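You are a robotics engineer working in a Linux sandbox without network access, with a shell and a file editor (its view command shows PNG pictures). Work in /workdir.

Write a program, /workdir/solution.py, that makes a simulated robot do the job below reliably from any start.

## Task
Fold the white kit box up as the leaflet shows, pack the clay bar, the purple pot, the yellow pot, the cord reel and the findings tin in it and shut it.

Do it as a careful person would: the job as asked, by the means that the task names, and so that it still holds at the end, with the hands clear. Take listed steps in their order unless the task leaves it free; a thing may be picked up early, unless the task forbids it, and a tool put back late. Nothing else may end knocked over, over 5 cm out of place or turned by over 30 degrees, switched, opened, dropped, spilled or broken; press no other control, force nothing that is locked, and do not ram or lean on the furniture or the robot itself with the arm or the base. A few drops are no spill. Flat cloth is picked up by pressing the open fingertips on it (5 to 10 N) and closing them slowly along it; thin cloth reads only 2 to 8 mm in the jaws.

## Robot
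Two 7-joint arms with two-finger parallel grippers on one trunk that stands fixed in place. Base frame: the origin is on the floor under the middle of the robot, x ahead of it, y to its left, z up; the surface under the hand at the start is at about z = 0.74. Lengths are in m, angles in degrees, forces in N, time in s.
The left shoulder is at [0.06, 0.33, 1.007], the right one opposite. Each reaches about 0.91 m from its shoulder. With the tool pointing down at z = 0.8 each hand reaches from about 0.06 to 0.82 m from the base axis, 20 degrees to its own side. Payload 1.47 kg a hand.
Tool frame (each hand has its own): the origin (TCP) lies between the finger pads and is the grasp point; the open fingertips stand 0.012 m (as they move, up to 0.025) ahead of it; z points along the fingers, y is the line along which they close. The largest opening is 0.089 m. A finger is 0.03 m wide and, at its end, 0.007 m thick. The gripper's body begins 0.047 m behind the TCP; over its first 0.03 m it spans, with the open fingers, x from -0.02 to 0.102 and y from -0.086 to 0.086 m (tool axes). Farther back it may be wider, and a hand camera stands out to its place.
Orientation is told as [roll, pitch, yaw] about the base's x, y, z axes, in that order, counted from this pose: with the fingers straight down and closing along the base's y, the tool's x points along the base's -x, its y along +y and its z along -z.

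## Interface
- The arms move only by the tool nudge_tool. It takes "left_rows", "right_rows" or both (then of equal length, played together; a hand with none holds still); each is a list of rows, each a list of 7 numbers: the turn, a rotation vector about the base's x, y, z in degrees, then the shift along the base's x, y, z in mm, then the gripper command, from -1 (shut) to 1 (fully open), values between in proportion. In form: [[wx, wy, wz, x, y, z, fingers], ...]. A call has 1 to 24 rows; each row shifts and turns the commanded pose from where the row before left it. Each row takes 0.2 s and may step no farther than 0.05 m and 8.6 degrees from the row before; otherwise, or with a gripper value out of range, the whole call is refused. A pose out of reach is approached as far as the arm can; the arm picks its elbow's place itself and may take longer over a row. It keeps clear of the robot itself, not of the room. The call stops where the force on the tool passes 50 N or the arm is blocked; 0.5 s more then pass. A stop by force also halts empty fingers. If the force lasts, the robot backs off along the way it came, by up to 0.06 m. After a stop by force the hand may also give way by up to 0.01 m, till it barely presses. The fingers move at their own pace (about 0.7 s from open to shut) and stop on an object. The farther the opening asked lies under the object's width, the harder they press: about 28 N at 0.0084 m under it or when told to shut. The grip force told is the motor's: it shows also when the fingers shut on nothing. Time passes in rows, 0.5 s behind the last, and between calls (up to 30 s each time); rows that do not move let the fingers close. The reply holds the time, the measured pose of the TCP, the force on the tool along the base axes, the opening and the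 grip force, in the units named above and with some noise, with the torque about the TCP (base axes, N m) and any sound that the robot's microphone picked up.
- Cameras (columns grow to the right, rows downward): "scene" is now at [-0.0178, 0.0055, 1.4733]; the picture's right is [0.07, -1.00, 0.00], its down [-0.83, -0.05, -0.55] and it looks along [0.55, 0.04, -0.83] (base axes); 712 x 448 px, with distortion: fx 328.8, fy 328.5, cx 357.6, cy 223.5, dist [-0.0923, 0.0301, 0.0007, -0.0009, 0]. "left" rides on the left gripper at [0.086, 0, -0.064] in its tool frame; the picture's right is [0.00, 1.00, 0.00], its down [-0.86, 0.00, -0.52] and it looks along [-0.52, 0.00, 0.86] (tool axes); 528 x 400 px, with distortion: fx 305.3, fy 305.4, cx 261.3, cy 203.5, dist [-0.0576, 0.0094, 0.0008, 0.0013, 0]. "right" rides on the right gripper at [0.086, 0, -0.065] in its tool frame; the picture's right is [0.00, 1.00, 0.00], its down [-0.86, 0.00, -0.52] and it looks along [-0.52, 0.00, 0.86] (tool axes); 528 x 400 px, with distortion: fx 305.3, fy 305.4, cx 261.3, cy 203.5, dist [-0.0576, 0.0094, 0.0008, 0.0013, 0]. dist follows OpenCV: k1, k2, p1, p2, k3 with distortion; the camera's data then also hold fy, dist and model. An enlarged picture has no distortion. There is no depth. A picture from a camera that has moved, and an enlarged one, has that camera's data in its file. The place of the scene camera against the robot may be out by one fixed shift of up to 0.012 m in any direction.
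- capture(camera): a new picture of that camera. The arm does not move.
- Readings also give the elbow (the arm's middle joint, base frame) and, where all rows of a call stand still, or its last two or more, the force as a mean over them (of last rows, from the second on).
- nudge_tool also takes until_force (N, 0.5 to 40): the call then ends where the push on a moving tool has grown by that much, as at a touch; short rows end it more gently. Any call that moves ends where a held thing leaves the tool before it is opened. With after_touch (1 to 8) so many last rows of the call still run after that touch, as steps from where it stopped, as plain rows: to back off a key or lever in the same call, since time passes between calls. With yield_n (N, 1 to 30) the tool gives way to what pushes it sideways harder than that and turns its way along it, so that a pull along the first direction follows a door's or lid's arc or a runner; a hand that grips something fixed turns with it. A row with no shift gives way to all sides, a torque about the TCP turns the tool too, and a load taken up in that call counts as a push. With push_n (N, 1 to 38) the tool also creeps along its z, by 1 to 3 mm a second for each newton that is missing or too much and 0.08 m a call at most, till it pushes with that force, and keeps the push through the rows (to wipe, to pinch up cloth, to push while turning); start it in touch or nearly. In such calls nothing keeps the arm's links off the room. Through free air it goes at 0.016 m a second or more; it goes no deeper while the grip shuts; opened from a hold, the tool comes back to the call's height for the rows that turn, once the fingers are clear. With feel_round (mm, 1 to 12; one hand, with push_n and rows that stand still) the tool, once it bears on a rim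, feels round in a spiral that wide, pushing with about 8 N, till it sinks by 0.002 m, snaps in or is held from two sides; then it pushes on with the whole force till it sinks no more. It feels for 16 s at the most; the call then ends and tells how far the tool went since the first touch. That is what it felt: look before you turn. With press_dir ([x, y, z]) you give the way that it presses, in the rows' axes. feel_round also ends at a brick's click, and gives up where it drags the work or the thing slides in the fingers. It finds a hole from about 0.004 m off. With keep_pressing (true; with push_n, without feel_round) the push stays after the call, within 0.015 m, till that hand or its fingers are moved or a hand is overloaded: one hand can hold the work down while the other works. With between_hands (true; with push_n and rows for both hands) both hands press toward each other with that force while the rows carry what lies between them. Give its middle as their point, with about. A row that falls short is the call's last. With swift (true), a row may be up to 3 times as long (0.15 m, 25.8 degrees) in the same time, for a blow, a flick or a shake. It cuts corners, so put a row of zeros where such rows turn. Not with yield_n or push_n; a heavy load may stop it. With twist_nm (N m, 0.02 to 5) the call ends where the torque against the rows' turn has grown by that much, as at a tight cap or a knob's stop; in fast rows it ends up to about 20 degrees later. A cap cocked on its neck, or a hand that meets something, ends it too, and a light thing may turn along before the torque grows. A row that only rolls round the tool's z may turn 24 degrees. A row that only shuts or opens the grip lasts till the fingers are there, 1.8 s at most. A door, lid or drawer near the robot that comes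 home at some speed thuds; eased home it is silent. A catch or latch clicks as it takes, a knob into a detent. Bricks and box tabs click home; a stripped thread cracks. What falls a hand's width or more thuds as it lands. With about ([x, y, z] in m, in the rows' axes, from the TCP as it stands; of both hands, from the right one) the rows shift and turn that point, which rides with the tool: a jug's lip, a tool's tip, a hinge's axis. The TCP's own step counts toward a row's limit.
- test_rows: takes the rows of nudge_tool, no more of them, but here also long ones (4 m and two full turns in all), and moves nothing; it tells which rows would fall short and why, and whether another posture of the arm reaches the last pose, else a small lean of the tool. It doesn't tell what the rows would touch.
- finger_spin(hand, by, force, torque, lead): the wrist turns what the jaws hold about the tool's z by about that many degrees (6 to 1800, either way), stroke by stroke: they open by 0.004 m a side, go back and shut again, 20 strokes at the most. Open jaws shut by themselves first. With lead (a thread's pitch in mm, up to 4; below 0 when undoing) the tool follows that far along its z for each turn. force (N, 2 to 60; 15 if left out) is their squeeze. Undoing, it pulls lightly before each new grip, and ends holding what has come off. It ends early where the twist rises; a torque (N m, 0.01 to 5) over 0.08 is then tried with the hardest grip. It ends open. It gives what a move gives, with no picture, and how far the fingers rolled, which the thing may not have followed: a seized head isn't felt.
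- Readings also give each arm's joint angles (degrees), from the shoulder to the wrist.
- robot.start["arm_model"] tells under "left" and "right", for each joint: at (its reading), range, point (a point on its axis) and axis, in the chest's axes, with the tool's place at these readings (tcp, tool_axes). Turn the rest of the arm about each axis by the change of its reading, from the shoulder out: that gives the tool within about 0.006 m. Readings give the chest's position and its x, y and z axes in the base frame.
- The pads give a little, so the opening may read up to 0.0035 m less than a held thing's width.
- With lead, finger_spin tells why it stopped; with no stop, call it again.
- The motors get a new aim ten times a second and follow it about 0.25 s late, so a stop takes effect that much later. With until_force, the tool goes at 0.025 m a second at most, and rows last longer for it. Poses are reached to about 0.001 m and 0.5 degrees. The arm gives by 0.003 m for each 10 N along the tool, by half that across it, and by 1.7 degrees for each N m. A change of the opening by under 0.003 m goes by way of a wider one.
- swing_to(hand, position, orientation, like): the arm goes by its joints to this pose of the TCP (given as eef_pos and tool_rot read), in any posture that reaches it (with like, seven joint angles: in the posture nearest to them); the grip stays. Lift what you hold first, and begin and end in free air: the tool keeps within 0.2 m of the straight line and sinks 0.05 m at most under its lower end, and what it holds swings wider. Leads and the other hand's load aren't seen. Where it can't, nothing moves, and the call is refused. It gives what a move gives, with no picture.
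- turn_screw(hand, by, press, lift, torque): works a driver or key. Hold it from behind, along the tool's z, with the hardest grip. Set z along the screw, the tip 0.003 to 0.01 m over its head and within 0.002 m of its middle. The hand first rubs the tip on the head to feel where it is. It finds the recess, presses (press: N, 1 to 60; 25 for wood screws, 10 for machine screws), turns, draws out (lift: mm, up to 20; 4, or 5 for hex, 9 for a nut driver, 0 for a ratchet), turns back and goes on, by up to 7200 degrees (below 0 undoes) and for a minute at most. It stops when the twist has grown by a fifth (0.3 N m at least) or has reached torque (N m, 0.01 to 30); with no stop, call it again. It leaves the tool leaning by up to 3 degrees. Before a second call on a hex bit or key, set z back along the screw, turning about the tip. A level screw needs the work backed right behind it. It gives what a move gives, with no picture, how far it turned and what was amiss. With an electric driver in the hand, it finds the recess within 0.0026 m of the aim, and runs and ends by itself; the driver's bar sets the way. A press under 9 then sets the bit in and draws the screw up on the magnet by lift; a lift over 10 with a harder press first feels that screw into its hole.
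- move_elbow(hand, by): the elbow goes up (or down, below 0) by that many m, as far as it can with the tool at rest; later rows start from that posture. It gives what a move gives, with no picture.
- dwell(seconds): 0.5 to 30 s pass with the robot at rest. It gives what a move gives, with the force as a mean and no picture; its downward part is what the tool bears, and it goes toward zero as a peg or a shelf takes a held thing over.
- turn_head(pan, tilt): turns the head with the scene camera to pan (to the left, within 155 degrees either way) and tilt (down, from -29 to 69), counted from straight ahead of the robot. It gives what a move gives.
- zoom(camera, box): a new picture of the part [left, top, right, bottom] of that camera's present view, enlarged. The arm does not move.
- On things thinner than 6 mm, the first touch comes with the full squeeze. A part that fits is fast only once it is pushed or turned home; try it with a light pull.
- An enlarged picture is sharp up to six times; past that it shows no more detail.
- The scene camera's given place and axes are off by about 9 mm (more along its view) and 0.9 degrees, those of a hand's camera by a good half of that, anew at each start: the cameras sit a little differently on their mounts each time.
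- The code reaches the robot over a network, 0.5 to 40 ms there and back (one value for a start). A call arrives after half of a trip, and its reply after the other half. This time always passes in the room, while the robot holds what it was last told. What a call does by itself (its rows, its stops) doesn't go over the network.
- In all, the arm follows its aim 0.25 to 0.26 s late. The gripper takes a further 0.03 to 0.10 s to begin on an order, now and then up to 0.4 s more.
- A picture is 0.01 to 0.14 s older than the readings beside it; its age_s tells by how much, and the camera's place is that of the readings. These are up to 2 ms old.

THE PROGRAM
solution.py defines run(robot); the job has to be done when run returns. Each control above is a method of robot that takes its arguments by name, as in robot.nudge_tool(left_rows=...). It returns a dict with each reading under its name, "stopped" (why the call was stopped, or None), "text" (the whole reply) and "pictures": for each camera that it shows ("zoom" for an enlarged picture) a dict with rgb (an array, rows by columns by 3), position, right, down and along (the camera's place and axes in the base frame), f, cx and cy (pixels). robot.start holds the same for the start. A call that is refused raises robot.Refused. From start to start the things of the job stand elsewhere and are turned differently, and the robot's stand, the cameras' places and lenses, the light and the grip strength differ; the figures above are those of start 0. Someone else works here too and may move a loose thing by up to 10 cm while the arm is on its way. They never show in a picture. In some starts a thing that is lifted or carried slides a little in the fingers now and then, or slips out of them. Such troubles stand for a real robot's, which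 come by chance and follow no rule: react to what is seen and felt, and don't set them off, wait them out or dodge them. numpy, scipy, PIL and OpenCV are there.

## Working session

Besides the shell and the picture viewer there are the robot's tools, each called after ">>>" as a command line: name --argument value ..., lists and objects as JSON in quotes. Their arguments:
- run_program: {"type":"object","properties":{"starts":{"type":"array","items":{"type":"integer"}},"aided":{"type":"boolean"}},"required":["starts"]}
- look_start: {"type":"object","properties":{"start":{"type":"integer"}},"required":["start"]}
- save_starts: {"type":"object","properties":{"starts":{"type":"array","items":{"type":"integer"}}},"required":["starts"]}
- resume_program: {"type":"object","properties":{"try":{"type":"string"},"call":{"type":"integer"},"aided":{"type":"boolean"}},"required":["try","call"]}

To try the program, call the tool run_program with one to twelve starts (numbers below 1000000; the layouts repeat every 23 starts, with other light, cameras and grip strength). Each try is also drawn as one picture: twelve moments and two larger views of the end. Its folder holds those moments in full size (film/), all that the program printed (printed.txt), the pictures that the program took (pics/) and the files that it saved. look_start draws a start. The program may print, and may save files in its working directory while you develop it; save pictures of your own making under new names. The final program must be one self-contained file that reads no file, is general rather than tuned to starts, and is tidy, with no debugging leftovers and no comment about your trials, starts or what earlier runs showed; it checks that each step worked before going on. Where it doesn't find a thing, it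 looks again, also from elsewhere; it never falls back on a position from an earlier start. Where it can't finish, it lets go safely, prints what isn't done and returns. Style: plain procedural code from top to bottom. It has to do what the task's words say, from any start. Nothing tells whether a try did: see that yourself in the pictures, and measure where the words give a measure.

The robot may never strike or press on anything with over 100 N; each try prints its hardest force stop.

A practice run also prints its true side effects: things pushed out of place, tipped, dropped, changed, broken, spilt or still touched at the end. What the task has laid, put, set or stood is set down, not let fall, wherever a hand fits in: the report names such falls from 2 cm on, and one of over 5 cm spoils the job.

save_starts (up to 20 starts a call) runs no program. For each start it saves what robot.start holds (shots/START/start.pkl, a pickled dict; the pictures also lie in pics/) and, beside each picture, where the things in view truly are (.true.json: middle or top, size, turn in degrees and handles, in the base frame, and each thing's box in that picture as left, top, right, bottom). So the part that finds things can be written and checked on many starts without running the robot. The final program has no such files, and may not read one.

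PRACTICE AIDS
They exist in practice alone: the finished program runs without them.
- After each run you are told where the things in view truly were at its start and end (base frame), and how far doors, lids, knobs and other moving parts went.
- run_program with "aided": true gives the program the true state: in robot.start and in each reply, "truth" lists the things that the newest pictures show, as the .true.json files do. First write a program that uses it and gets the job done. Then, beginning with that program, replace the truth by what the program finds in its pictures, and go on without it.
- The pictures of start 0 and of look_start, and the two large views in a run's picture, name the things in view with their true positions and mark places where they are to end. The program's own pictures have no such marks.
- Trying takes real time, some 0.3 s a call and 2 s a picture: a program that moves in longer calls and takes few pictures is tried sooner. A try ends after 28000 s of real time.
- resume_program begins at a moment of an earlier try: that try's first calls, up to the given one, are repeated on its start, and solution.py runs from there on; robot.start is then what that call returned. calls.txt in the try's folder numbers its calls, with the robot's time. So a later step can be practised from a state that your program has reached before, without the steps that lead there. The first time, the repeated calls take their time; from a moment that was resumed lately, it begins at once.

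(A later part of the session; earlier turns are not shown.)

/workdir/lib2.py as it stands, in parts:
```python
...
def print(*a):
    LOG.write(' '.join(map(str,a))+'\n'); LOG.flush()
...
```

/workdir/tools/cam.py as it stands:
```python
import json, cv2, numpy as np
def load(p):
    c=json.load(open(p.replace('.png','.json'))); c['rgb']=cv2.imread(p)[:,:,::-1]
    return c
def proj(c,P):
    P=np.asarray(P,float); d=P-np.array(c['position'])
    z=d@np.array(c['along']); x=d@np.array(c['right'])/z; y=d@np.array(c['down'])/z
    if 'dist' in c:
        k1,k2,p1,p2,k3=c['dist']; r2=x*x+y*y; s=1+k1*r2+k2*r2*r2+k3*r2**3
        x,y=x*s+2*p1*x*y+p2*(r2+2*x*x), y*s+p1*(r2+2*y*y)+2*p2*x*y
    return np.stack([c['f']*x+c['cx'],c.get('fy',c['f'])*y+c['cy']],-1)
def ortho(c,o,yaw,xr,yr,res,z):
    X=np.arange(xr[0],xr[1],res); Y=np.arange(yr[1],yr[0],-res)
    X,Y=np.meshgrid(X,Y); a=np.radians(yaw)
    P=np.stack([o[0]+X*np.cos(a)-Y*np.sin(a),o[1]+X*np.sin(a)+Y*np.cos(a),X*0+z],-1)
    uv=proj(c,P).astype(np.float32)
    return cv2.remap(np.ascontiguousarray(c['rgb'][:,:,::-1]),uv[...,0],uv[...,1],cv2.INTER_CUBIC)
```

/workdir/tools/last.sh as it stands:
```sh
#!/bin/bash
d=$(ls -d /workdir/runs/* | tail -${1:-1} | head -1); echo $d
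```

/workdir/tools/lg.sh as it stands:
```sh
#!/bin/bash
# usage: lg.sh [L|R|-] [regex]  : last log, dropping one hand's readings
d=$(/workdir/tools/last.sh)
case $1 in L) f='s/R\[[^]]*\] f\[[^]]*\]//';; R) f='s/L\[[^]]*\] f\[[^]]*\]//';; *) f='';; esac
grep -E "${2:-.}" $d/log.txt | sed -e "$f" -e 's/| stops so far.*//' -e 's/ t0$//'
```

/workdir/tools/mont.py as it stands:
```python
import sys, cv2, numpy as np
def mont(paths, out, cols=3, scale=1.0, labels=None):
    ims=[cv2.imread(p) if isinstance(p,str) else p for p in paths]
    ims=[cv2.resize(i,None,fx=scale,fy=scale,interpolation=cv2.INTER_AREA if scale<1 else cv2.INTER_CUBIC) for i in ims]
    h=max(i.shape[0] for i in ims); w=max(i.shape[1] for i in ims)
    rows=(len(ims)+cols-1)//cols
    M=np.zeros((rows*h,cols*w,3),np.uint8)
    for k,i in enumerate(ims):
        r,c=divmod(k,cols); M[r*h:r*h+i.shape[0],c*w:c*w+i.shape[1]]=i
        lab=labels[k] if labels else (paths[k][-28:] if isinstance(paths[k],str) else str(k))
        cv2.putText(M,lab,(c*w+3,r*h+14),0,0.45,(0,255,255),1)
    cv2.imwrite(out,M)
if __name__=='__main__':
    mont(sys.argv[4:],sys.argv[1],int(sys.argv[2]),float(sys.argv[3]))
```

```bash
cd /workdir; tools/lg.sh; d=$(tools/last.sh); python3 tools/mont.py view/a.png 3 0.6 $(ls $d/pics/*zoom.png | tail -6)
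```

```text
[474] s: L[-91.8 41.7 38.8] f[-0.6 -0.4 -0.3] R[-4.5 -6.3 86.4] f[1.3 0.2 1.3] LS89 RS89 RF90 FW90 WT84 IW95 BW90 LID68 FL84 LW90 RW90 box[0 0 1] y-103
[477] slide: R[47.8 -0.7 67.6] f[0.1 0. 3.3] LB90 RB90 BW89 LID70 
[480] at: L[-85.5 1. 63.3] f[-1. -1. 0.5] FL89 
[481] push: L[-83.1 0.8 63.3] f[-0.9 0.3 0.2] FL93 
[481] : R[47.4 -0.8 67.6] f[0.2 -0.3 2.8] 
[481] push: L[-81.4 1.1 63.2] f[-2. -0.9 -0.4] FL96 
[481] : R[47.5 -0.7 67.6] f[0.5 -0.5 2.6] 
[482] push: L[-77.8 1.2 63.6] f[-0.9 -0.7 -0.6] FL101 
[482] : R[47.7 -0.7 67.7] f[0.8 -0. 2.3] 
[483] push: L[-75.9 0.6 63.4] f[-1.5 0.1 -0.2] LID69 FL104 
[483] : R[47.6 -0.7 67.7] f[1.2 -0.2 3. ] 
[484] both: L[-76.1 0.9 62.6] f[-1.5 -0.7 -0.1] R[47.3 -0.8 67.3] f[0.8 0.9 4. ] 
[484] both: L[-76.1 0.9 61.5] f[-1. 0.3 -0.5] R[46.9 -1. 66.4] f[0.6 -0.9 4.6] LID70 
[485] both: L[-76.4 0.9 59.1] f[-0.7 0.3 -1.2] R[47. -1. 64.6] f[1.2 -1.2 4.1] LID74 FL103 
[486] both: L[-76.7 1. 57.3] f[-1.6 0. 0. ] R[47. -0.8 63.8] f[0.3 -1. 4.9] LID75 
MARK in 485.8
[487] back: L[-102.3 0.9 68.2] f[-0.9 0.2 -0.7] LID77 FL96 
[490] press: R[46.4 -0.1 53. ] f[-3.5 -3.2 14.2] LID94 FL86 
[507] wait: BW88 box[1 2 1] y-103
[508] off: R[46.4 -0. 60. ] f[0.4 -0. 0.6] 
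[511] wait: 
[512] off: R[64.3 -0.8 180.6] f[0.2 -0.9 -0.4] 
[518] wait: 
[548] wait: 
```

View /workdir/view/a.png

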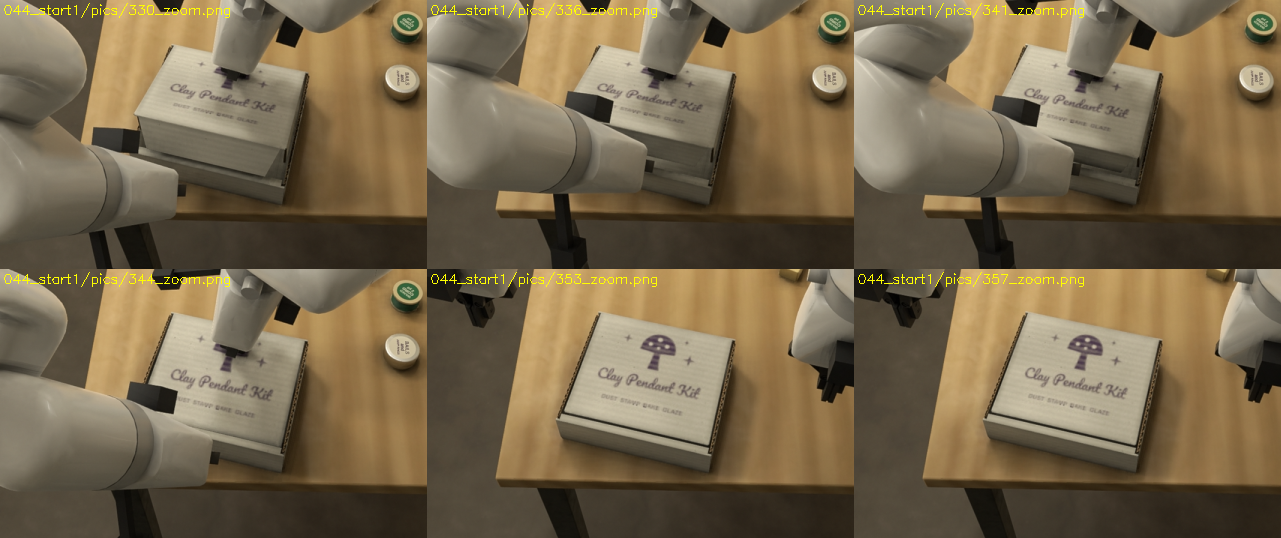

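```bash
cd /workdir; cat > tools/lay2.py <<'E'
import sys; sys.path.insert(0,'tools')
from cam import *; from mont import mont
import pickle
ims=[];labs=[];L={}
for n in range(23):
    c=load(f'shots/{n}/pics/000_scene.png'); T={}
    for cam in ('left','right','scene'):
        for t in json.load(open(f'shots/{n}/pics/000_{cam}.true.json'))['things']: T[t['name']]=t
    s=pickle.load(open(f'shots/{n}/start.pkl','rb'))
    L[n]=T
    res=0.0036
    im=ortho(c,(0,0),90*0,(0.0,1.05),(-0.62,0.55),res,0.742)
    for sg in (1,-1):
        cv2.circle(im,(int(0.06/res),int((0.55-0.33*sg)/res)),int(0.70/res),(0,0,255) if sg<0 else (255,0,0),1)
    im=cv2.rotate(im,cv2.ROTATE_90_COUNTERCLOCKWISE)
    lf=T.get('leaflet')
    b=T['white kit box']
    print(n,b['centre'][:2],b['yaw']+90,b['foot_top_z'][0],lf and (lf['centre'][:2],lf['yaw']),s['chest position'],s['head pan, tilt'],[k for k in ('clay bar','purple pot','yellow pot','cord reel','findings tin') if k not in T])
    ims.append(im); labs.append(f"{n}")
mont(ims,'view/a.png',6,1.0,labs)
E
python3 tools/lay2.py
```

```text
0 [0.538, 0.068] -6.0 0.74 ([0.58, -0.363], 180.0) [-0.0001, -0.0001, 1.007] [3.7, 56.4] []
1 [0.452, 0.022] -3.0 0.74 ([0.61, -0.359], -180.0) [-0.0001, 0.0001, 1.007] [0.9, 51.9] []
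2 [0.459, 0.03] 33.0 0.74 ([0.607, -0.358], -178.0) [0.0001, -0.0, 1.0072] [3.8, 54.4] []
3 [0.494, 0.012] 4.0 0.74 ([0.532, -0.338], 178.0) [-0.0002, 0.0001, 1.0071] [-1.6, 52.7] []
4 [0.555, 0.126] 45.0 0.74 None [0.0, 0.0001, 1.0068] [-2.7, 48.3] []
5 [0.504, 0.029] 25.0 0.74 ([0.626, -0.36], 179.0) [-0.0, 0.0001, 1.007] [-3.0, 50.7] []
6 [0.456, 0.035] -11.0 0.74 ([0.622, -0.361], 180.0) [0.0001, 0.0, 1.0072] [-11.8, 53.1] []
7 [0.479, 0.027] 10.0 0.74 ([0.573, -0.344], 179.0) [0.0, -0.0, 1.007] [-8.2, 51.7] []
8 [0.484, 0.059] 1.0 0.74 ([0.608, -0.355], -179.0) [-0.0001, 0.0001, 1.0067] [-10.2, 50.5] []
9 [0.583, 0.093] 65.0 0.74 None [0.0002, 0.0001, 1.007] [0.7, 48.8] []
10 [0.495, 0.039] 24.0 0.74 ([0.584, -0.366], -180.0) [-0.0001, 0.0, 1.0069] [-14.4, 54.4] []
11 [0.558, 0.17] 67.0 0.74 None [-0.0001, -0.0, 1.0069] [12.9, 48.4] []
12 [0.521, 0.164] 45.0 0.74 None [-0.0001, 0.0001, 1.0069] [-2.4, 52.4] []
13 [0.514, 0.043] 36.0 0.74 ([0.656, -0.364], 180.0) [0.0001, 0.0001, 1.0071] [-12.4, 52.7] []
14 [0.471, 0.044] 3.0 0.74 ([0.602, -0.361], -180.0) [-0.0002, 0.0001, 1.007] [-7.2, 52.4] []
15 [0.562, 0.052] -25.0 0.74 ([0.583, -0.355], -179.0) [0.0, 0.0001, 1.007] [-8.5, 50.5] []
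16 [0.551, 0.012] 9.0 0.74 ([0.615, -0.358], 179.0) [-0.0, 0.0, 1.0069] [-0.9, 51.2] []
17 [0.608, 0.191] 64.0 0.74 None [0.0001, -0.0001, 1.007] [14.7, 37.7] []
18 [0.546, 0.019] 63.0 0.74 None [-0.0001, 0.0001, 1.0069] [-4.7, 50.0] []
19 [0.568, 0.067] -12.0 0.74 ([0.61, -0.358], -180.0) [-0.0001, -0.0002, 1.0069] [4.2, 49.1] []
20 [0.512, 0.057] 13.0 0.74 ([0.6, -0.347], -180.0) [-0.0002, -0.0001, 1.0069] [-11.0, 50.7] []
21 [0.556, -0.033] 59.0 0.74 None [-0.0001, -0.0002, 1.007] [-4.2, 49.0] []
22 [0.534, -0.288] 10.0 0.74 ([0.543, -0.665], -179.0) [0.0001, -0.0, 1.007] [-48.7, 42.3] []
```

View /workdir/view/a.png

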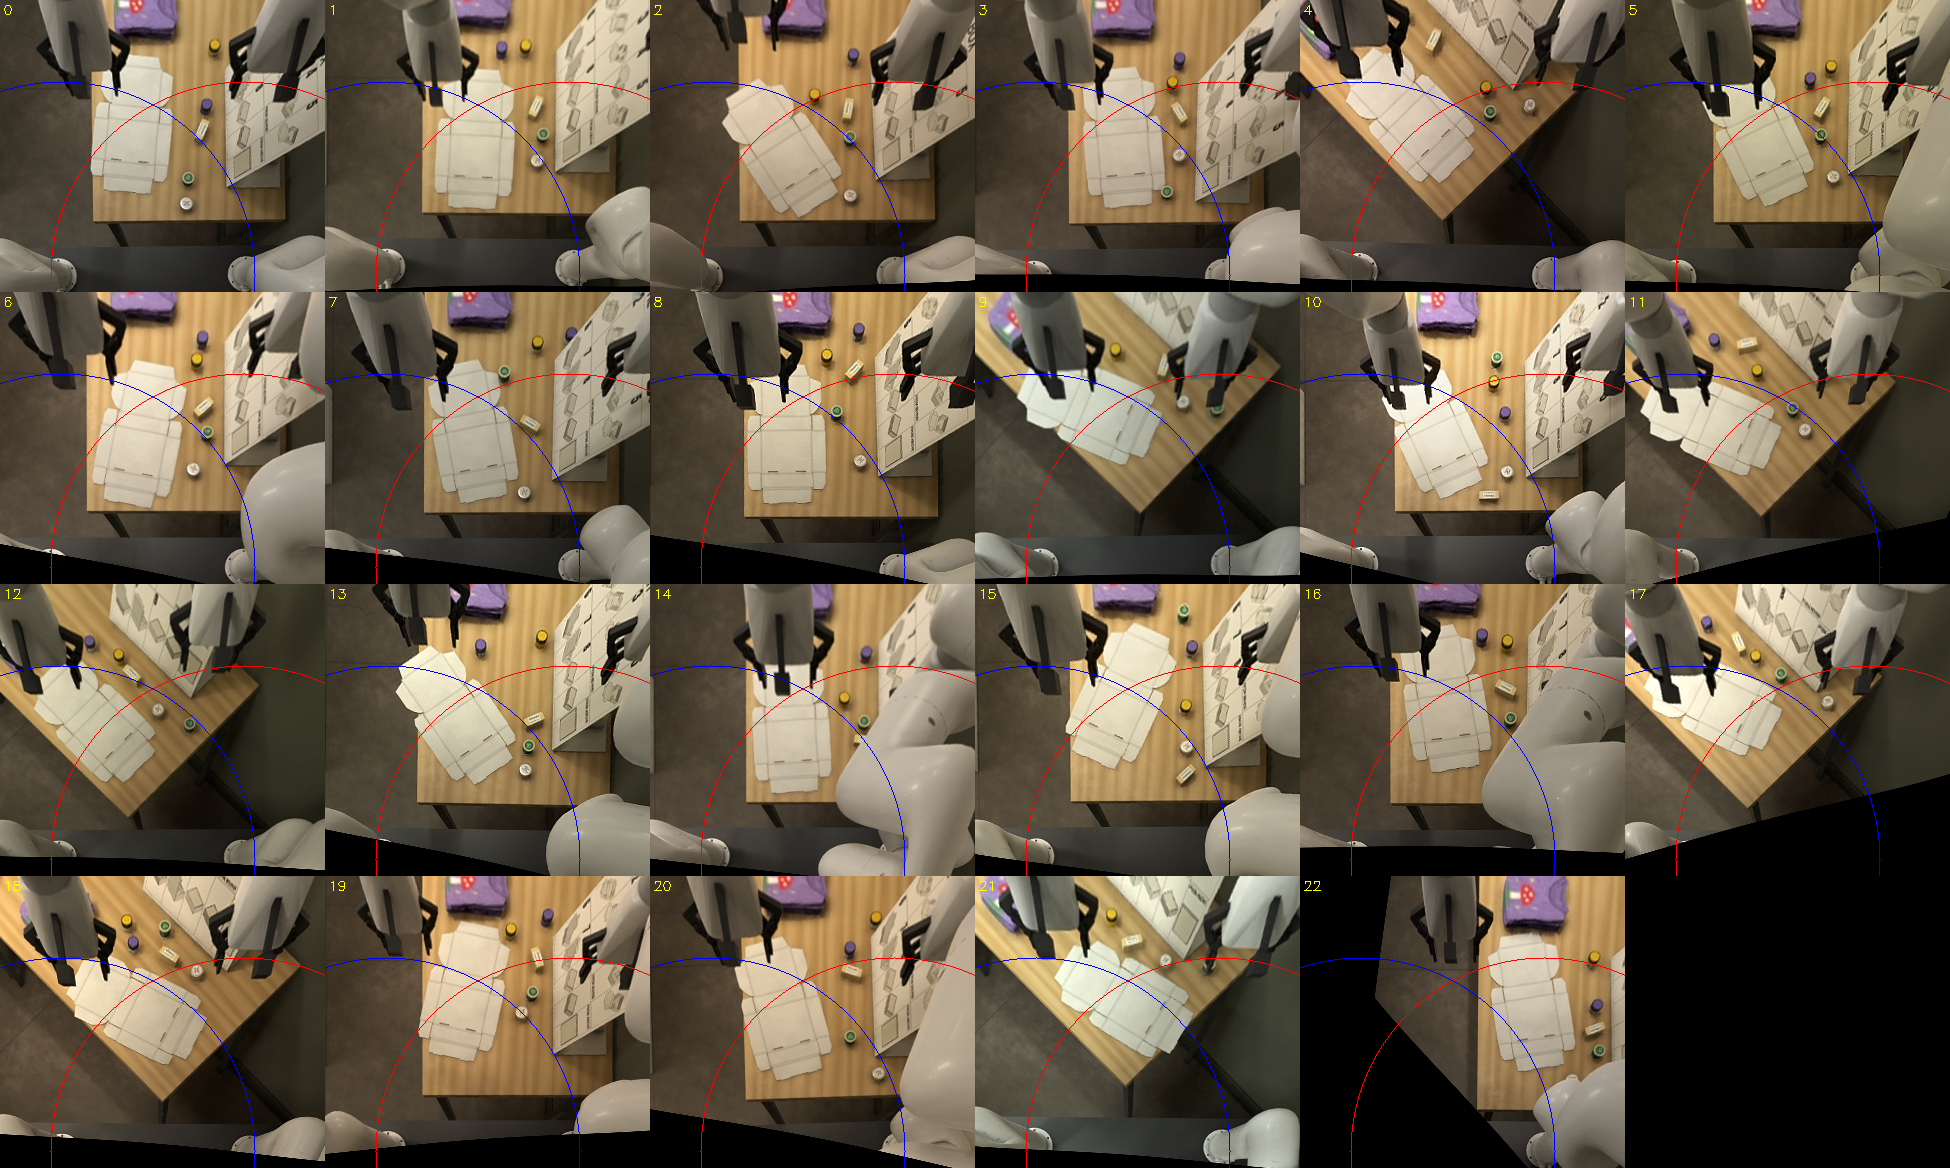

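```bash
cd /workdir; python3 - <<'E'
import pickle,json,sys,cv2,numpy as np
sys.path.insert(0,'tools'); from cam import *; from mont import mont
sizes=set(); ims=[];labs=[]
for n in range(23):
    s=pickle.load(open(f'shots/{n}/start.pkl','rb'))
    print(n,np.round(s['left_eef_pos'],2),np.round(s['left_joint angles']).astype(int),np.round(s['right_eef_pos'],2),np.round(s['right_joint angles']).astype(int),np.round(s['right_elbow'],2))
    for cam in ('left','right','scene'):
        for t in json.load(open(f'shots/{n}/pics/000_{cam}.true.json'))['things']:
            if 'size' in t: sizes.add((t['name'],tuple(t['size'])))
    if n in (0,3,5,9,12,16,18,20): ims.append(cv2.imread(f'shots/{n}/pics/000_right.png')); labs.append(str(n))
print(sizes); print(s['pictures']['scene'].keys()); print([ (j['range']) for j in s['arm_model']['right']['joints']] if 'joints' in s['arm_model']['right'] else s['arm_model']['right'].keys())
mont(ims,'view/a.png',4,0.85,labs)
E
```

```text
0 [0.45 0.13 1.02] [  36   -8   -7  116   -1   72 -151] [ 0.41 -0.22  1.05] [  28  -22   -8  124   -3   78 -159] [ 0.01 -0.36  1.3 ]
1 [0.45 0.09 0.98] [  28   -2    3  118    0   64 -149] [ 0.46 -0.37  1.08] [-62 -23  45 113  16  84 159] [ 0.05 -0.24  1.29]
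2 [0.51 0.1  1.05] [   6    5   23   98   -2   77 -151] [ 0.41 -0.21  1.03] [  27  -21   -8  128   -3   74 -159] [ 0.01 -0.36  1.3 ]
3 [0.45 0.11 1.01] [  27   -6    3  117    0   69 -151] [ 0.44 -0.3   1.03] [-64 -37  54 124  29  81 158] [ 0.04 -0.18  1.26]
4 [0.43 0.16 1.06] [  51  -15  -24  116   -6   78 -150] [ 0.47 -0.22  1.01] [  96  -33  -67  119  -31   77 -140] [ 0.12 -0.46  1.26]
5 [0.39 0.07 1.06] [  40  -12   -1  115    0   78 -141] [ 0.37 -0.28  1.07] [-54 -49  41 127  29  93 157] [-0.03 -0.15  1.23]
6 [0.38 0.1  1.08] [  43  -16   -6  115   -2   81 -142] [ 0.48 -0.29  0.99] [-75 -32  67 121  30  74 160] [ 0.07 -0.18  1.27]
7 [0.37 0.12 1.07] [  61  -22  -22  119   -8   81 -138] [ 0.42 -0.32  1.02] [-51 -32  42 128  21  77 162] [ 0.01 -0.21  1.28]
8 [0.38 0.08 1.08] [  42  -14   -4  114   -1   80 -142] [ 0.39 -0.25  1.07] [  20  -28   -5  126   -2   82 -164] [-0.02 -0.37  1.29]
9 [0.44 0.14 1.02] [  47  -10  -19  120   -4   70 -150] [ 0.44 -0.15  0.99] [  67  -14  -38  124   -9   67 -147] [ 0.08 -0.37  1.3 ]
10 [0.45 0.1  0.98] [  27   -3    4  118    0   65 -150] [ 0.45 -0.33  1.01] [-54 -24  46 126  18  72 164] [ 0.04 -0.24  1.29]
11 [0.46 0.22 0.98] [  80  -23  -58  126  -21   68 -147] [ 0.44 -0.15  1.02] [  66  -15  -37  120   -9   72 -147] [ 0.07 -0.37  1.3 ]
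12 [0.42 0.2  1.05] [  56  -23  -30  123  -12   78 -149] [ 0.44 -0.13  1.06] [  54  -10  -24  112   -4   77 -149] [ 0.08 -0.35  1.31]
13 [0.5  0.09 1.04] [   6    5   23  100   -2   75 -150] [ 0.42 -0.33  1.04] [-65 -40  48 125  29  84 153] [ 0.03 -0.17  1.25]
14 [0.39 0.03 1.06] [  33   -6    9  108    1   78 -138] [ 0.37 -0.27  0.97] [-64 -61  53 140  45  88 148] [-0.01 -0.09  1.18]
15 [0.38 0.11 1.08] [  60  -20  -21  117   -7   81 -138] [ 0.44 -0.31  1.01] [-66 -38  55 128  31  79 156] [ 0.04 -0.17  1.25]
16 [0.45 0.1  1.01] [  29   -5    2  115    0   70 -150] [ 0.38 -0.27  0.98] [-66 -64  54 138  47  91 146] [-0.   -0.09  1.16]
17 [0.41 0.21 1.05] [  71  -30  -41  124  -20   80 -143] [ 0.44 -0.14  1.03] [  65  -12  -35  117   -7   74 -147] [ 0.08 -0.36  1.3 ]
18 [0.43 0.16 1.03] [  50  -14  -23  121   -6   72 -150] [ 0.43 -0.18  1.05] [  66  -21  -37  120  -12   78 -146] [ 0.06 -0.4   1.3 ]
19 [0.54 0.18 0.98] [ 124  -29  -94  107  -30   73 -140] [ 0.45 -0.29  1.  ] [-66 -37  58 127  31  77 159] [ 0.04 -0.17  1.26]
20 [0.45 0.11 1.05] [  32   -6   -3  111    0   76 -150] [ 0.38 -0.26  1.06] [-56 -49  44 127  32  92 158] [-0.02 -0.14  1.23]
21 [0.44 0.14 1.05] [  39  -10  -11  114   -2   76 -152] [ 0.41 -0.22  1.05] [  88  -41  -51  122  -31   87 -132] [ 0.1  -0.5   1.25]
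22 [ 0.5  -0.03  0.99] [  28   19   14   89   -5   73 -138] [ 0.34 -0.52  1.04] [-54 -29  16 131   8  77 138] [ 0.02 -0.24  1.29]
{('findings tin', (0.044, 0.044, 0.02)), ('white kit box', (0.178, 0.153, 0.003)), ('clay bar', (0.07, 0.028, 0.022)), ('yellow pot', (0.039, 0.039, 0.025)), ('purple pot', (0.039, 0.039, 0.025)), ('white kit box inside', (0.151, 0.116)), ('leaflet', (0.42, 0.193, 0.265)), ('cord reel', (0.04, 0.04, 0.024))}
dict_keys(['position', 'right', 'down', 'along', 'f', 'cx', 'cy', 'fy', 'dist', 'model', 'age_s', 'rgb'])
dict_keys(['at', 'range', 'point', 'axis', 'slides', 'tcp', 'tool_axes'])
```

View /workdir/view/a.png

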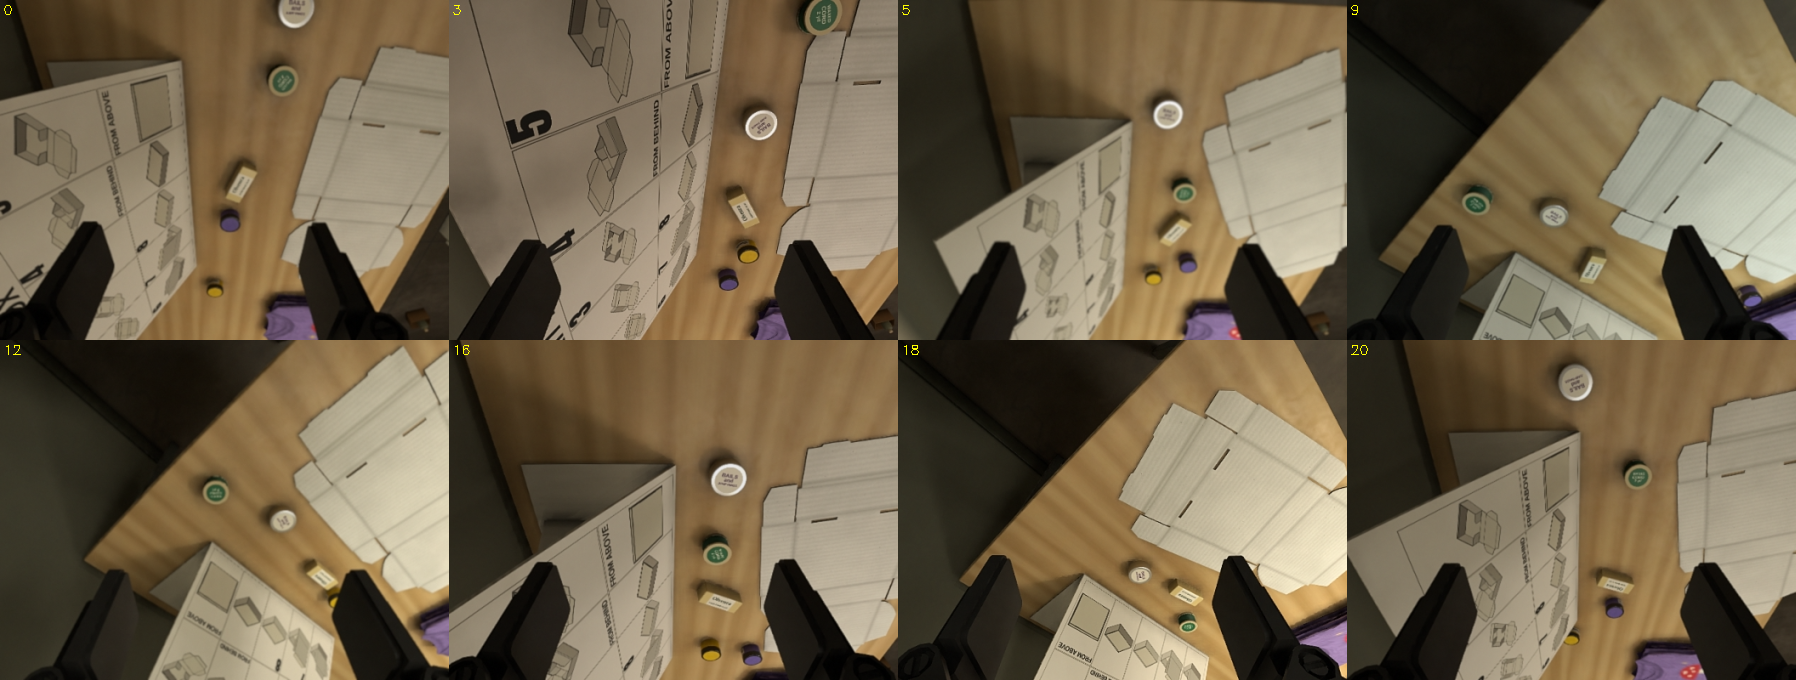

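```bash
cd /workdir; ls; ls tools runs | head -80; cat lib2.py
```

```text
lib0.py
lib1.py
lib2.py
main.py
pics
runs
shots
solution.py
start0
steps1.py
steps2.py
tools
view
runs:
003_start12
004_start12
005_start12
006_start12
007_start0
008_start0
009_start0
010_start0
011_start0
012_start0
013_start0
014_start0
015_start0
016_start0
017_start1
018_start1
019_start1
020_start1
021_start1
022_start1
023_start1
024_start1
025_start1
026_start1
027_start1
028_start1
029_start1
030_start1
031_start1
032_start1
033_start1
034_start1
035_start1
036_start1
037_start1
038_start1
039_start1
040_start1
041_start1
042_start1
043_start1
044_start1

tools:
cam.py
last.sh
lay.py
lay2.py
lg.sh
mont.py
side.py
import numpy as np, pickle, re
from scipy.spatial.transform import Rotation as Rot
np.set_printoptions(precision=1,suppress=True,linewidth=170)
R0=np.diag([-1.,1.,-1.]); Z=np.array([0,0,1.])
S={'g':{'left':1,'right':1},'T':{},'Q':[]}
LOG=open('log.txt','w')
def print(*a):
    LOG.write(' '.join(map(str,a))+'\n'); LOG.flush()
def sind(a): return np.sin(np.radians(a))
def cosd(a): return np.cos(np.radians(a))
def rz(a): return Rot.from_euler('z',a,degrees=True).as_matrix()
def W(v): return [float(x) for x in S['B']@np.array(v,float)]
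def tipoff(g): return float(np.interp(g,[-1,-0.5,0,0.5,1],[24,23.3,21.5,17.5,11]))
def ori(az,lx=0,ly=0):
    """camera azimuth; wrist leaning toward +x, +y by degrees"""
    return Rot.from_rotvec([-ly,lx,0],degrees=True).as_matrix()@rz(az-180)@R0
def unori(R):
    up=-R[:,2]; a=np.degrees(np.arccos(np.clip(up[2],-1,1))); n=np.hypot(up[0],up[1])+1e-12
    lx,ly=a*up[0]/n,a*up[1]/n
    x=Rot.from_rotvec([-ly,lx,0],degrees=True).inv().apply(R[:,0])
    return np.array([np.degrees(np.arctan2(x[1],x[0])),lx,ly])
def upd(r):
    if 'left_eef_pos' in r:
        S['r']=r; S['Q'].append((r['time_s'],r['left_joint angles'],r['right_joint angles'],r['left_width'],r['right_width']))
    for t in r.get('truth',[]): S['T'][t['name'].replace('white kit box ','')]=t
    if 'truth' in r: S['now']={t['name'].replace('white kit box ',''):t for t in r['truth']}
    return r
def init(robot):
    S['robot']=robot; upd(robot.start)
    if 'r' not in S: upd(robot.dwell(seconds=0.5))
    for h in ('left','right'): S['g'][h]=float(np.clip(S['r'][h+'_width']/0.0445-1,-1,1)) if S['r'][h+'_grip_force']<5 else -1
    if 'white kit box' not in S['T']: cap('scene')
    frame()
def frame():
    b=S['T']['white kit box']; N=S['now']
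    yaw=b['yaw']+90
    if 'left side' in N and 'right side' in N:
        d=np.array(N['left side']['pivot'])-N['right side']['pivot']; yaw=(yaw+np.degrees(np.arctan2(d[1],d[0]))-90)/2
    S['o']=np.array([b['centre'][0]*1000,b['centre'][1]*1000,740.]); S['B']=rz(yaw)
def pose(h,tip=None):
    if tip is None: tip=tipoff(S['r'][h+'_width']/0.0445-1)
    r=S['r']; R=Rot.from_euler('xyz',r[h+'_tool_rot'],degrees=True).as_matrix()@R0
    p=np.array(r[h+'_eef_pos'])*1000+R[:,2]*tip
    return S['B'].T@(p-S['o']), S['B'].T@R
def force(h): return S['B'].T@np.array(S['r'][h+'_contact_force'])
SH={'left side':'LS','right side':'RS','left front ear':'LF','right front ear':'RF','left back ear':'LB','right back ear':'RB','front wall':'FW','wall top':'WT','inner wall':'IW','back wall':'BW','lid':'LID','lid flap':'FL','left lid wing':'LW','right lid wing':'RW'}
def show(tag='',hands=('left','right')):
    r=S['r']; N=S.get('now',{})
    s=f"[{r['time_s']:.0f}] {tag}: "
    for h in hands: s+=f"{h[0].upper()}{pose(h)[0]} f{force(h)} "+(f"w{r[h+'_width']*1000:.0f} " if r[h+'_width']>0.0005 else '')
    last=S.setdefault('last',{})
    for k,v in SH.items():
        if k in N and abs(N[k]['now']-last.get(k,0))>0.9: s+=f"{v}{N[k]['now']:.0f} "; last[k]=N[k]['now']
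    if 'white kit box' in N:
        b=N['white kit box']; c=np.array([*(np.array(b['centre'])*1000),b['yaw'],b['tilt']])
        if np.abs(c-last.get('box',0)).max()>1.1: s+=f"box{(S['B'].T@(c[:3]-S['o'])).round().astype(int)} y{b['yaw']:.0f} t{b['tilt']}"; last['box']=c
    if r['stopped']: s+=' STOP '+('touch' if 'as much as was asked' in r['stopped'] else str(r['stopped'])[:200])
    for l in r['text'].split('\n'):
        if not re.match(r'(time_s|left_|right_|chest|head pan|left joints|right joints|stopped in|stops so|hardest press)',l) and l.strip(): s+=' | '+l[:160]
    print(re.sub(r'\[ ','[',re.sub(' +',' ',s)))
def call(tag,hands,**kw):
    r=upd(S['robot'].nudge_tool(**kw))
    bad=(r['stopped'] and 'as much as was asked' not in r['stopped']) or 'out of reach' in r['text']
    if tag is not None or bad or 'sound' in r['text'] or 'leant' in r['text']: show(tag,hands)
    if bad: snap(); raise SystemExit
    return r
def shoulder(h): return S['B'].T@(np.array([60,330 if h=='left' else -330,1007.])-S['o'])
def dense(h,way):
    p,R=pose(h); o=unori(R); out=[]
    def unwrap(az,p):
        d=shoulder(h)-p; a=np.degrees(np.arctan2(d[1],d[0])); return a+(az-a)%360
    o[0]=unwrap(o[0],p)
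    if not isinstance(way,list): way=[way]
    for w in way:
        q=np.array(w[0],float); o2=o.copy()
        if len(w)>1 and w[1] is not None:
            o2=np.array((list(w[1])+[0,0])[:3],float); o2[0]=unwrap(o2[0],q)
            o2[0]+=0
            d=shoulder(h)-p; d2=shoulder(h)-q
            a,a2=np.degrees(np.arctan2(d[1],d[0])),np.degrees(np.arctan2(d2[1],d2[0]))
            o2[0]-=360*np.round((a2-a)/360)
        if len(w)>2: S['g'][h]=w[2]
        out.append((p,o,q,o2,S['g'][h])); p,o=q,o2.copy(); o[0]=unwrap(o[0],p)
    return out
def move(left=None,right=None,step=40,turn=8,tag=None,**kw):
    Wy={h:dense(h,w) for h,w in (('left',left),('right',right)) if w is not None}
    counts=np.max([[max(1,int(np.ceil((np.linalg.norm(q-p)+4)/step)),int(np.ceil(np.linalg.norm(o2-o)/turn))) for p,o,q,o2,g in w] for w in Wy.values()],0)
    rows={}
    for h,way in Wy.items():
        c,C=pose(h,0); rows[h]=[]; t0=tipoff(S['r'][h+'_width']/0.0445-1)
        for (p,o,q,o2,g),n in zip(way,counts):
            for k in range(1,n+1):
                Q=ori(*(o+(o2-o)*k/n)); t=p+(q-p)*k/n-Q[:,2]*(t0+(tipoff(g)-t0)*k/n)
                rows[h].append([*W(Rot.from_matrix(Q@C.T).as_rotvec(degrees=True)),*W(t-c),float(g)]); c,C=t,Q
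            t0=tipoff(g)
    N=sum(counts)
    for i in range(0,N,24):
        r=call(tag if i+24>=N else None,list(rows),**{h+'_rows':v[i:i+24] for h,v in rows.items()},**kw)
        if r['stopped']: break
    return r
def go(h,*way,**kw): return move(**{h:list(way)},**kw)
def rel(h,d,n=1,g=None,tag=None,w=(0,0,0),**kw):
    if g is not None: S['g'][h]=g
    return call(tag,[h],**{h+'_rows':[[*W(np.array(w,float)/n),*W(np.array(d,float)/n),float(S['g'][h])]]*n},**kw)
def wait(t=0.5,tag='wait',hands=()):
    upd(S['robot'].dwell(seconds=t)); show(tag,hands)
def proj(c,P):
    d=np.asarray(P,float)-np.array(c['position'])
    z=d@np.array(c['along']); x=d@np.array(c['right'])/z; y=d@np.array(c['down'])/z
    if 'dist' in c:
        k1,k2,p1,p2,k3=c['dist']; r2=x*x+y*y; s=1+k1*r2+k2*r2*r2+k3*r2**3
        x,y=x*s+2*p1*x*y+p2*(r2+2*x*x), y*s+p1*(r2+2*y*y)+2*p2*x*y
    return np.stack([c['f']*x+c['cx'],c.get('fy',c['f'])*y+c['cy']],-1)
def snap(at=(20,0,20),w=110):
    if 'scene' not in S: S['scene']=upd(S['robot'].capture(camera='scene'))['pictures']['scene']
    u,v=proj(S['scene'],(S['o']+S['B']@np.array(at,float))/1000)
    upd(S['robot'].zoom(camera='scene',box=[int(u-w*.8),int(v-w*.5),int(u+w*.8),int(v+w*.5)]))
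def cap(c): return upd(S['robot'].capture(camera=c))
def mark(t): print('MARK',t,S['r']['time_s'])
def arc(h,out,angles,r=49.2,F=9,tag='arc',lean=0):
    out=np.array(out,float); a0=0
    for a in angles:
        d=r*(out*(cosd(a)-cosd(a0))+Z*(sind(a)-sind(a0))); m=(a+a0)/2
        rel(h,d,max(2,int((a-a0)/4)),push_n=F,press_dir=W(-out*cosd(m)-Z*sind(m)),tag=f'{tag}{a}'); a0=a
        if a>20 and np.linalg.norm(force(h))<1.0 and a<60: snap(); raise SystemExit
HAND={1:'left',-1:'right'}
def over(h,p,o=None,g=None,z=80,**kw):
    q=pose(h)[0]; g=S['g'][h] if g is None else g
    return go(h,((q[0],q[1],max(q[2],z)),),((q[0],q[1],max(q[2],z)),),((p[0],p[1],z),o,g),((p[0],p[1],z),),(p,),**kw)
def hold(h,x,y,o=(0,),F=25,g=-1):
    over(h,(x,y,9),o,g)
    rel(h,(0,0,-12),8,until_force=3,tag='touch')
    rel(h,(0,0,0),8,push_n=F,keep_pressing=True,press_dir=[0,0,-1],tag='press')
    frame()
def to_edge(h,edge,out,o,F=9):
    out=np.array(out,float); p=np.array([*edge,0])+out*9.5
    over(h,p+5*Z,o,-1)
    r=rel(h,(0,0,-9),6,until_force=2,tag='down')
    if r['stopped']: rel(h,(0,0,-1.2),1)
    rel(h,(0,0,0),8,push_n=F,press_dir=W(-out),tag='edge')
    rel(h,(0,0,1.2),1)
def away(s,y=200,x=0):
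    over(HAND[s],(x,s*y,110),(0,),-1,z=110)
```

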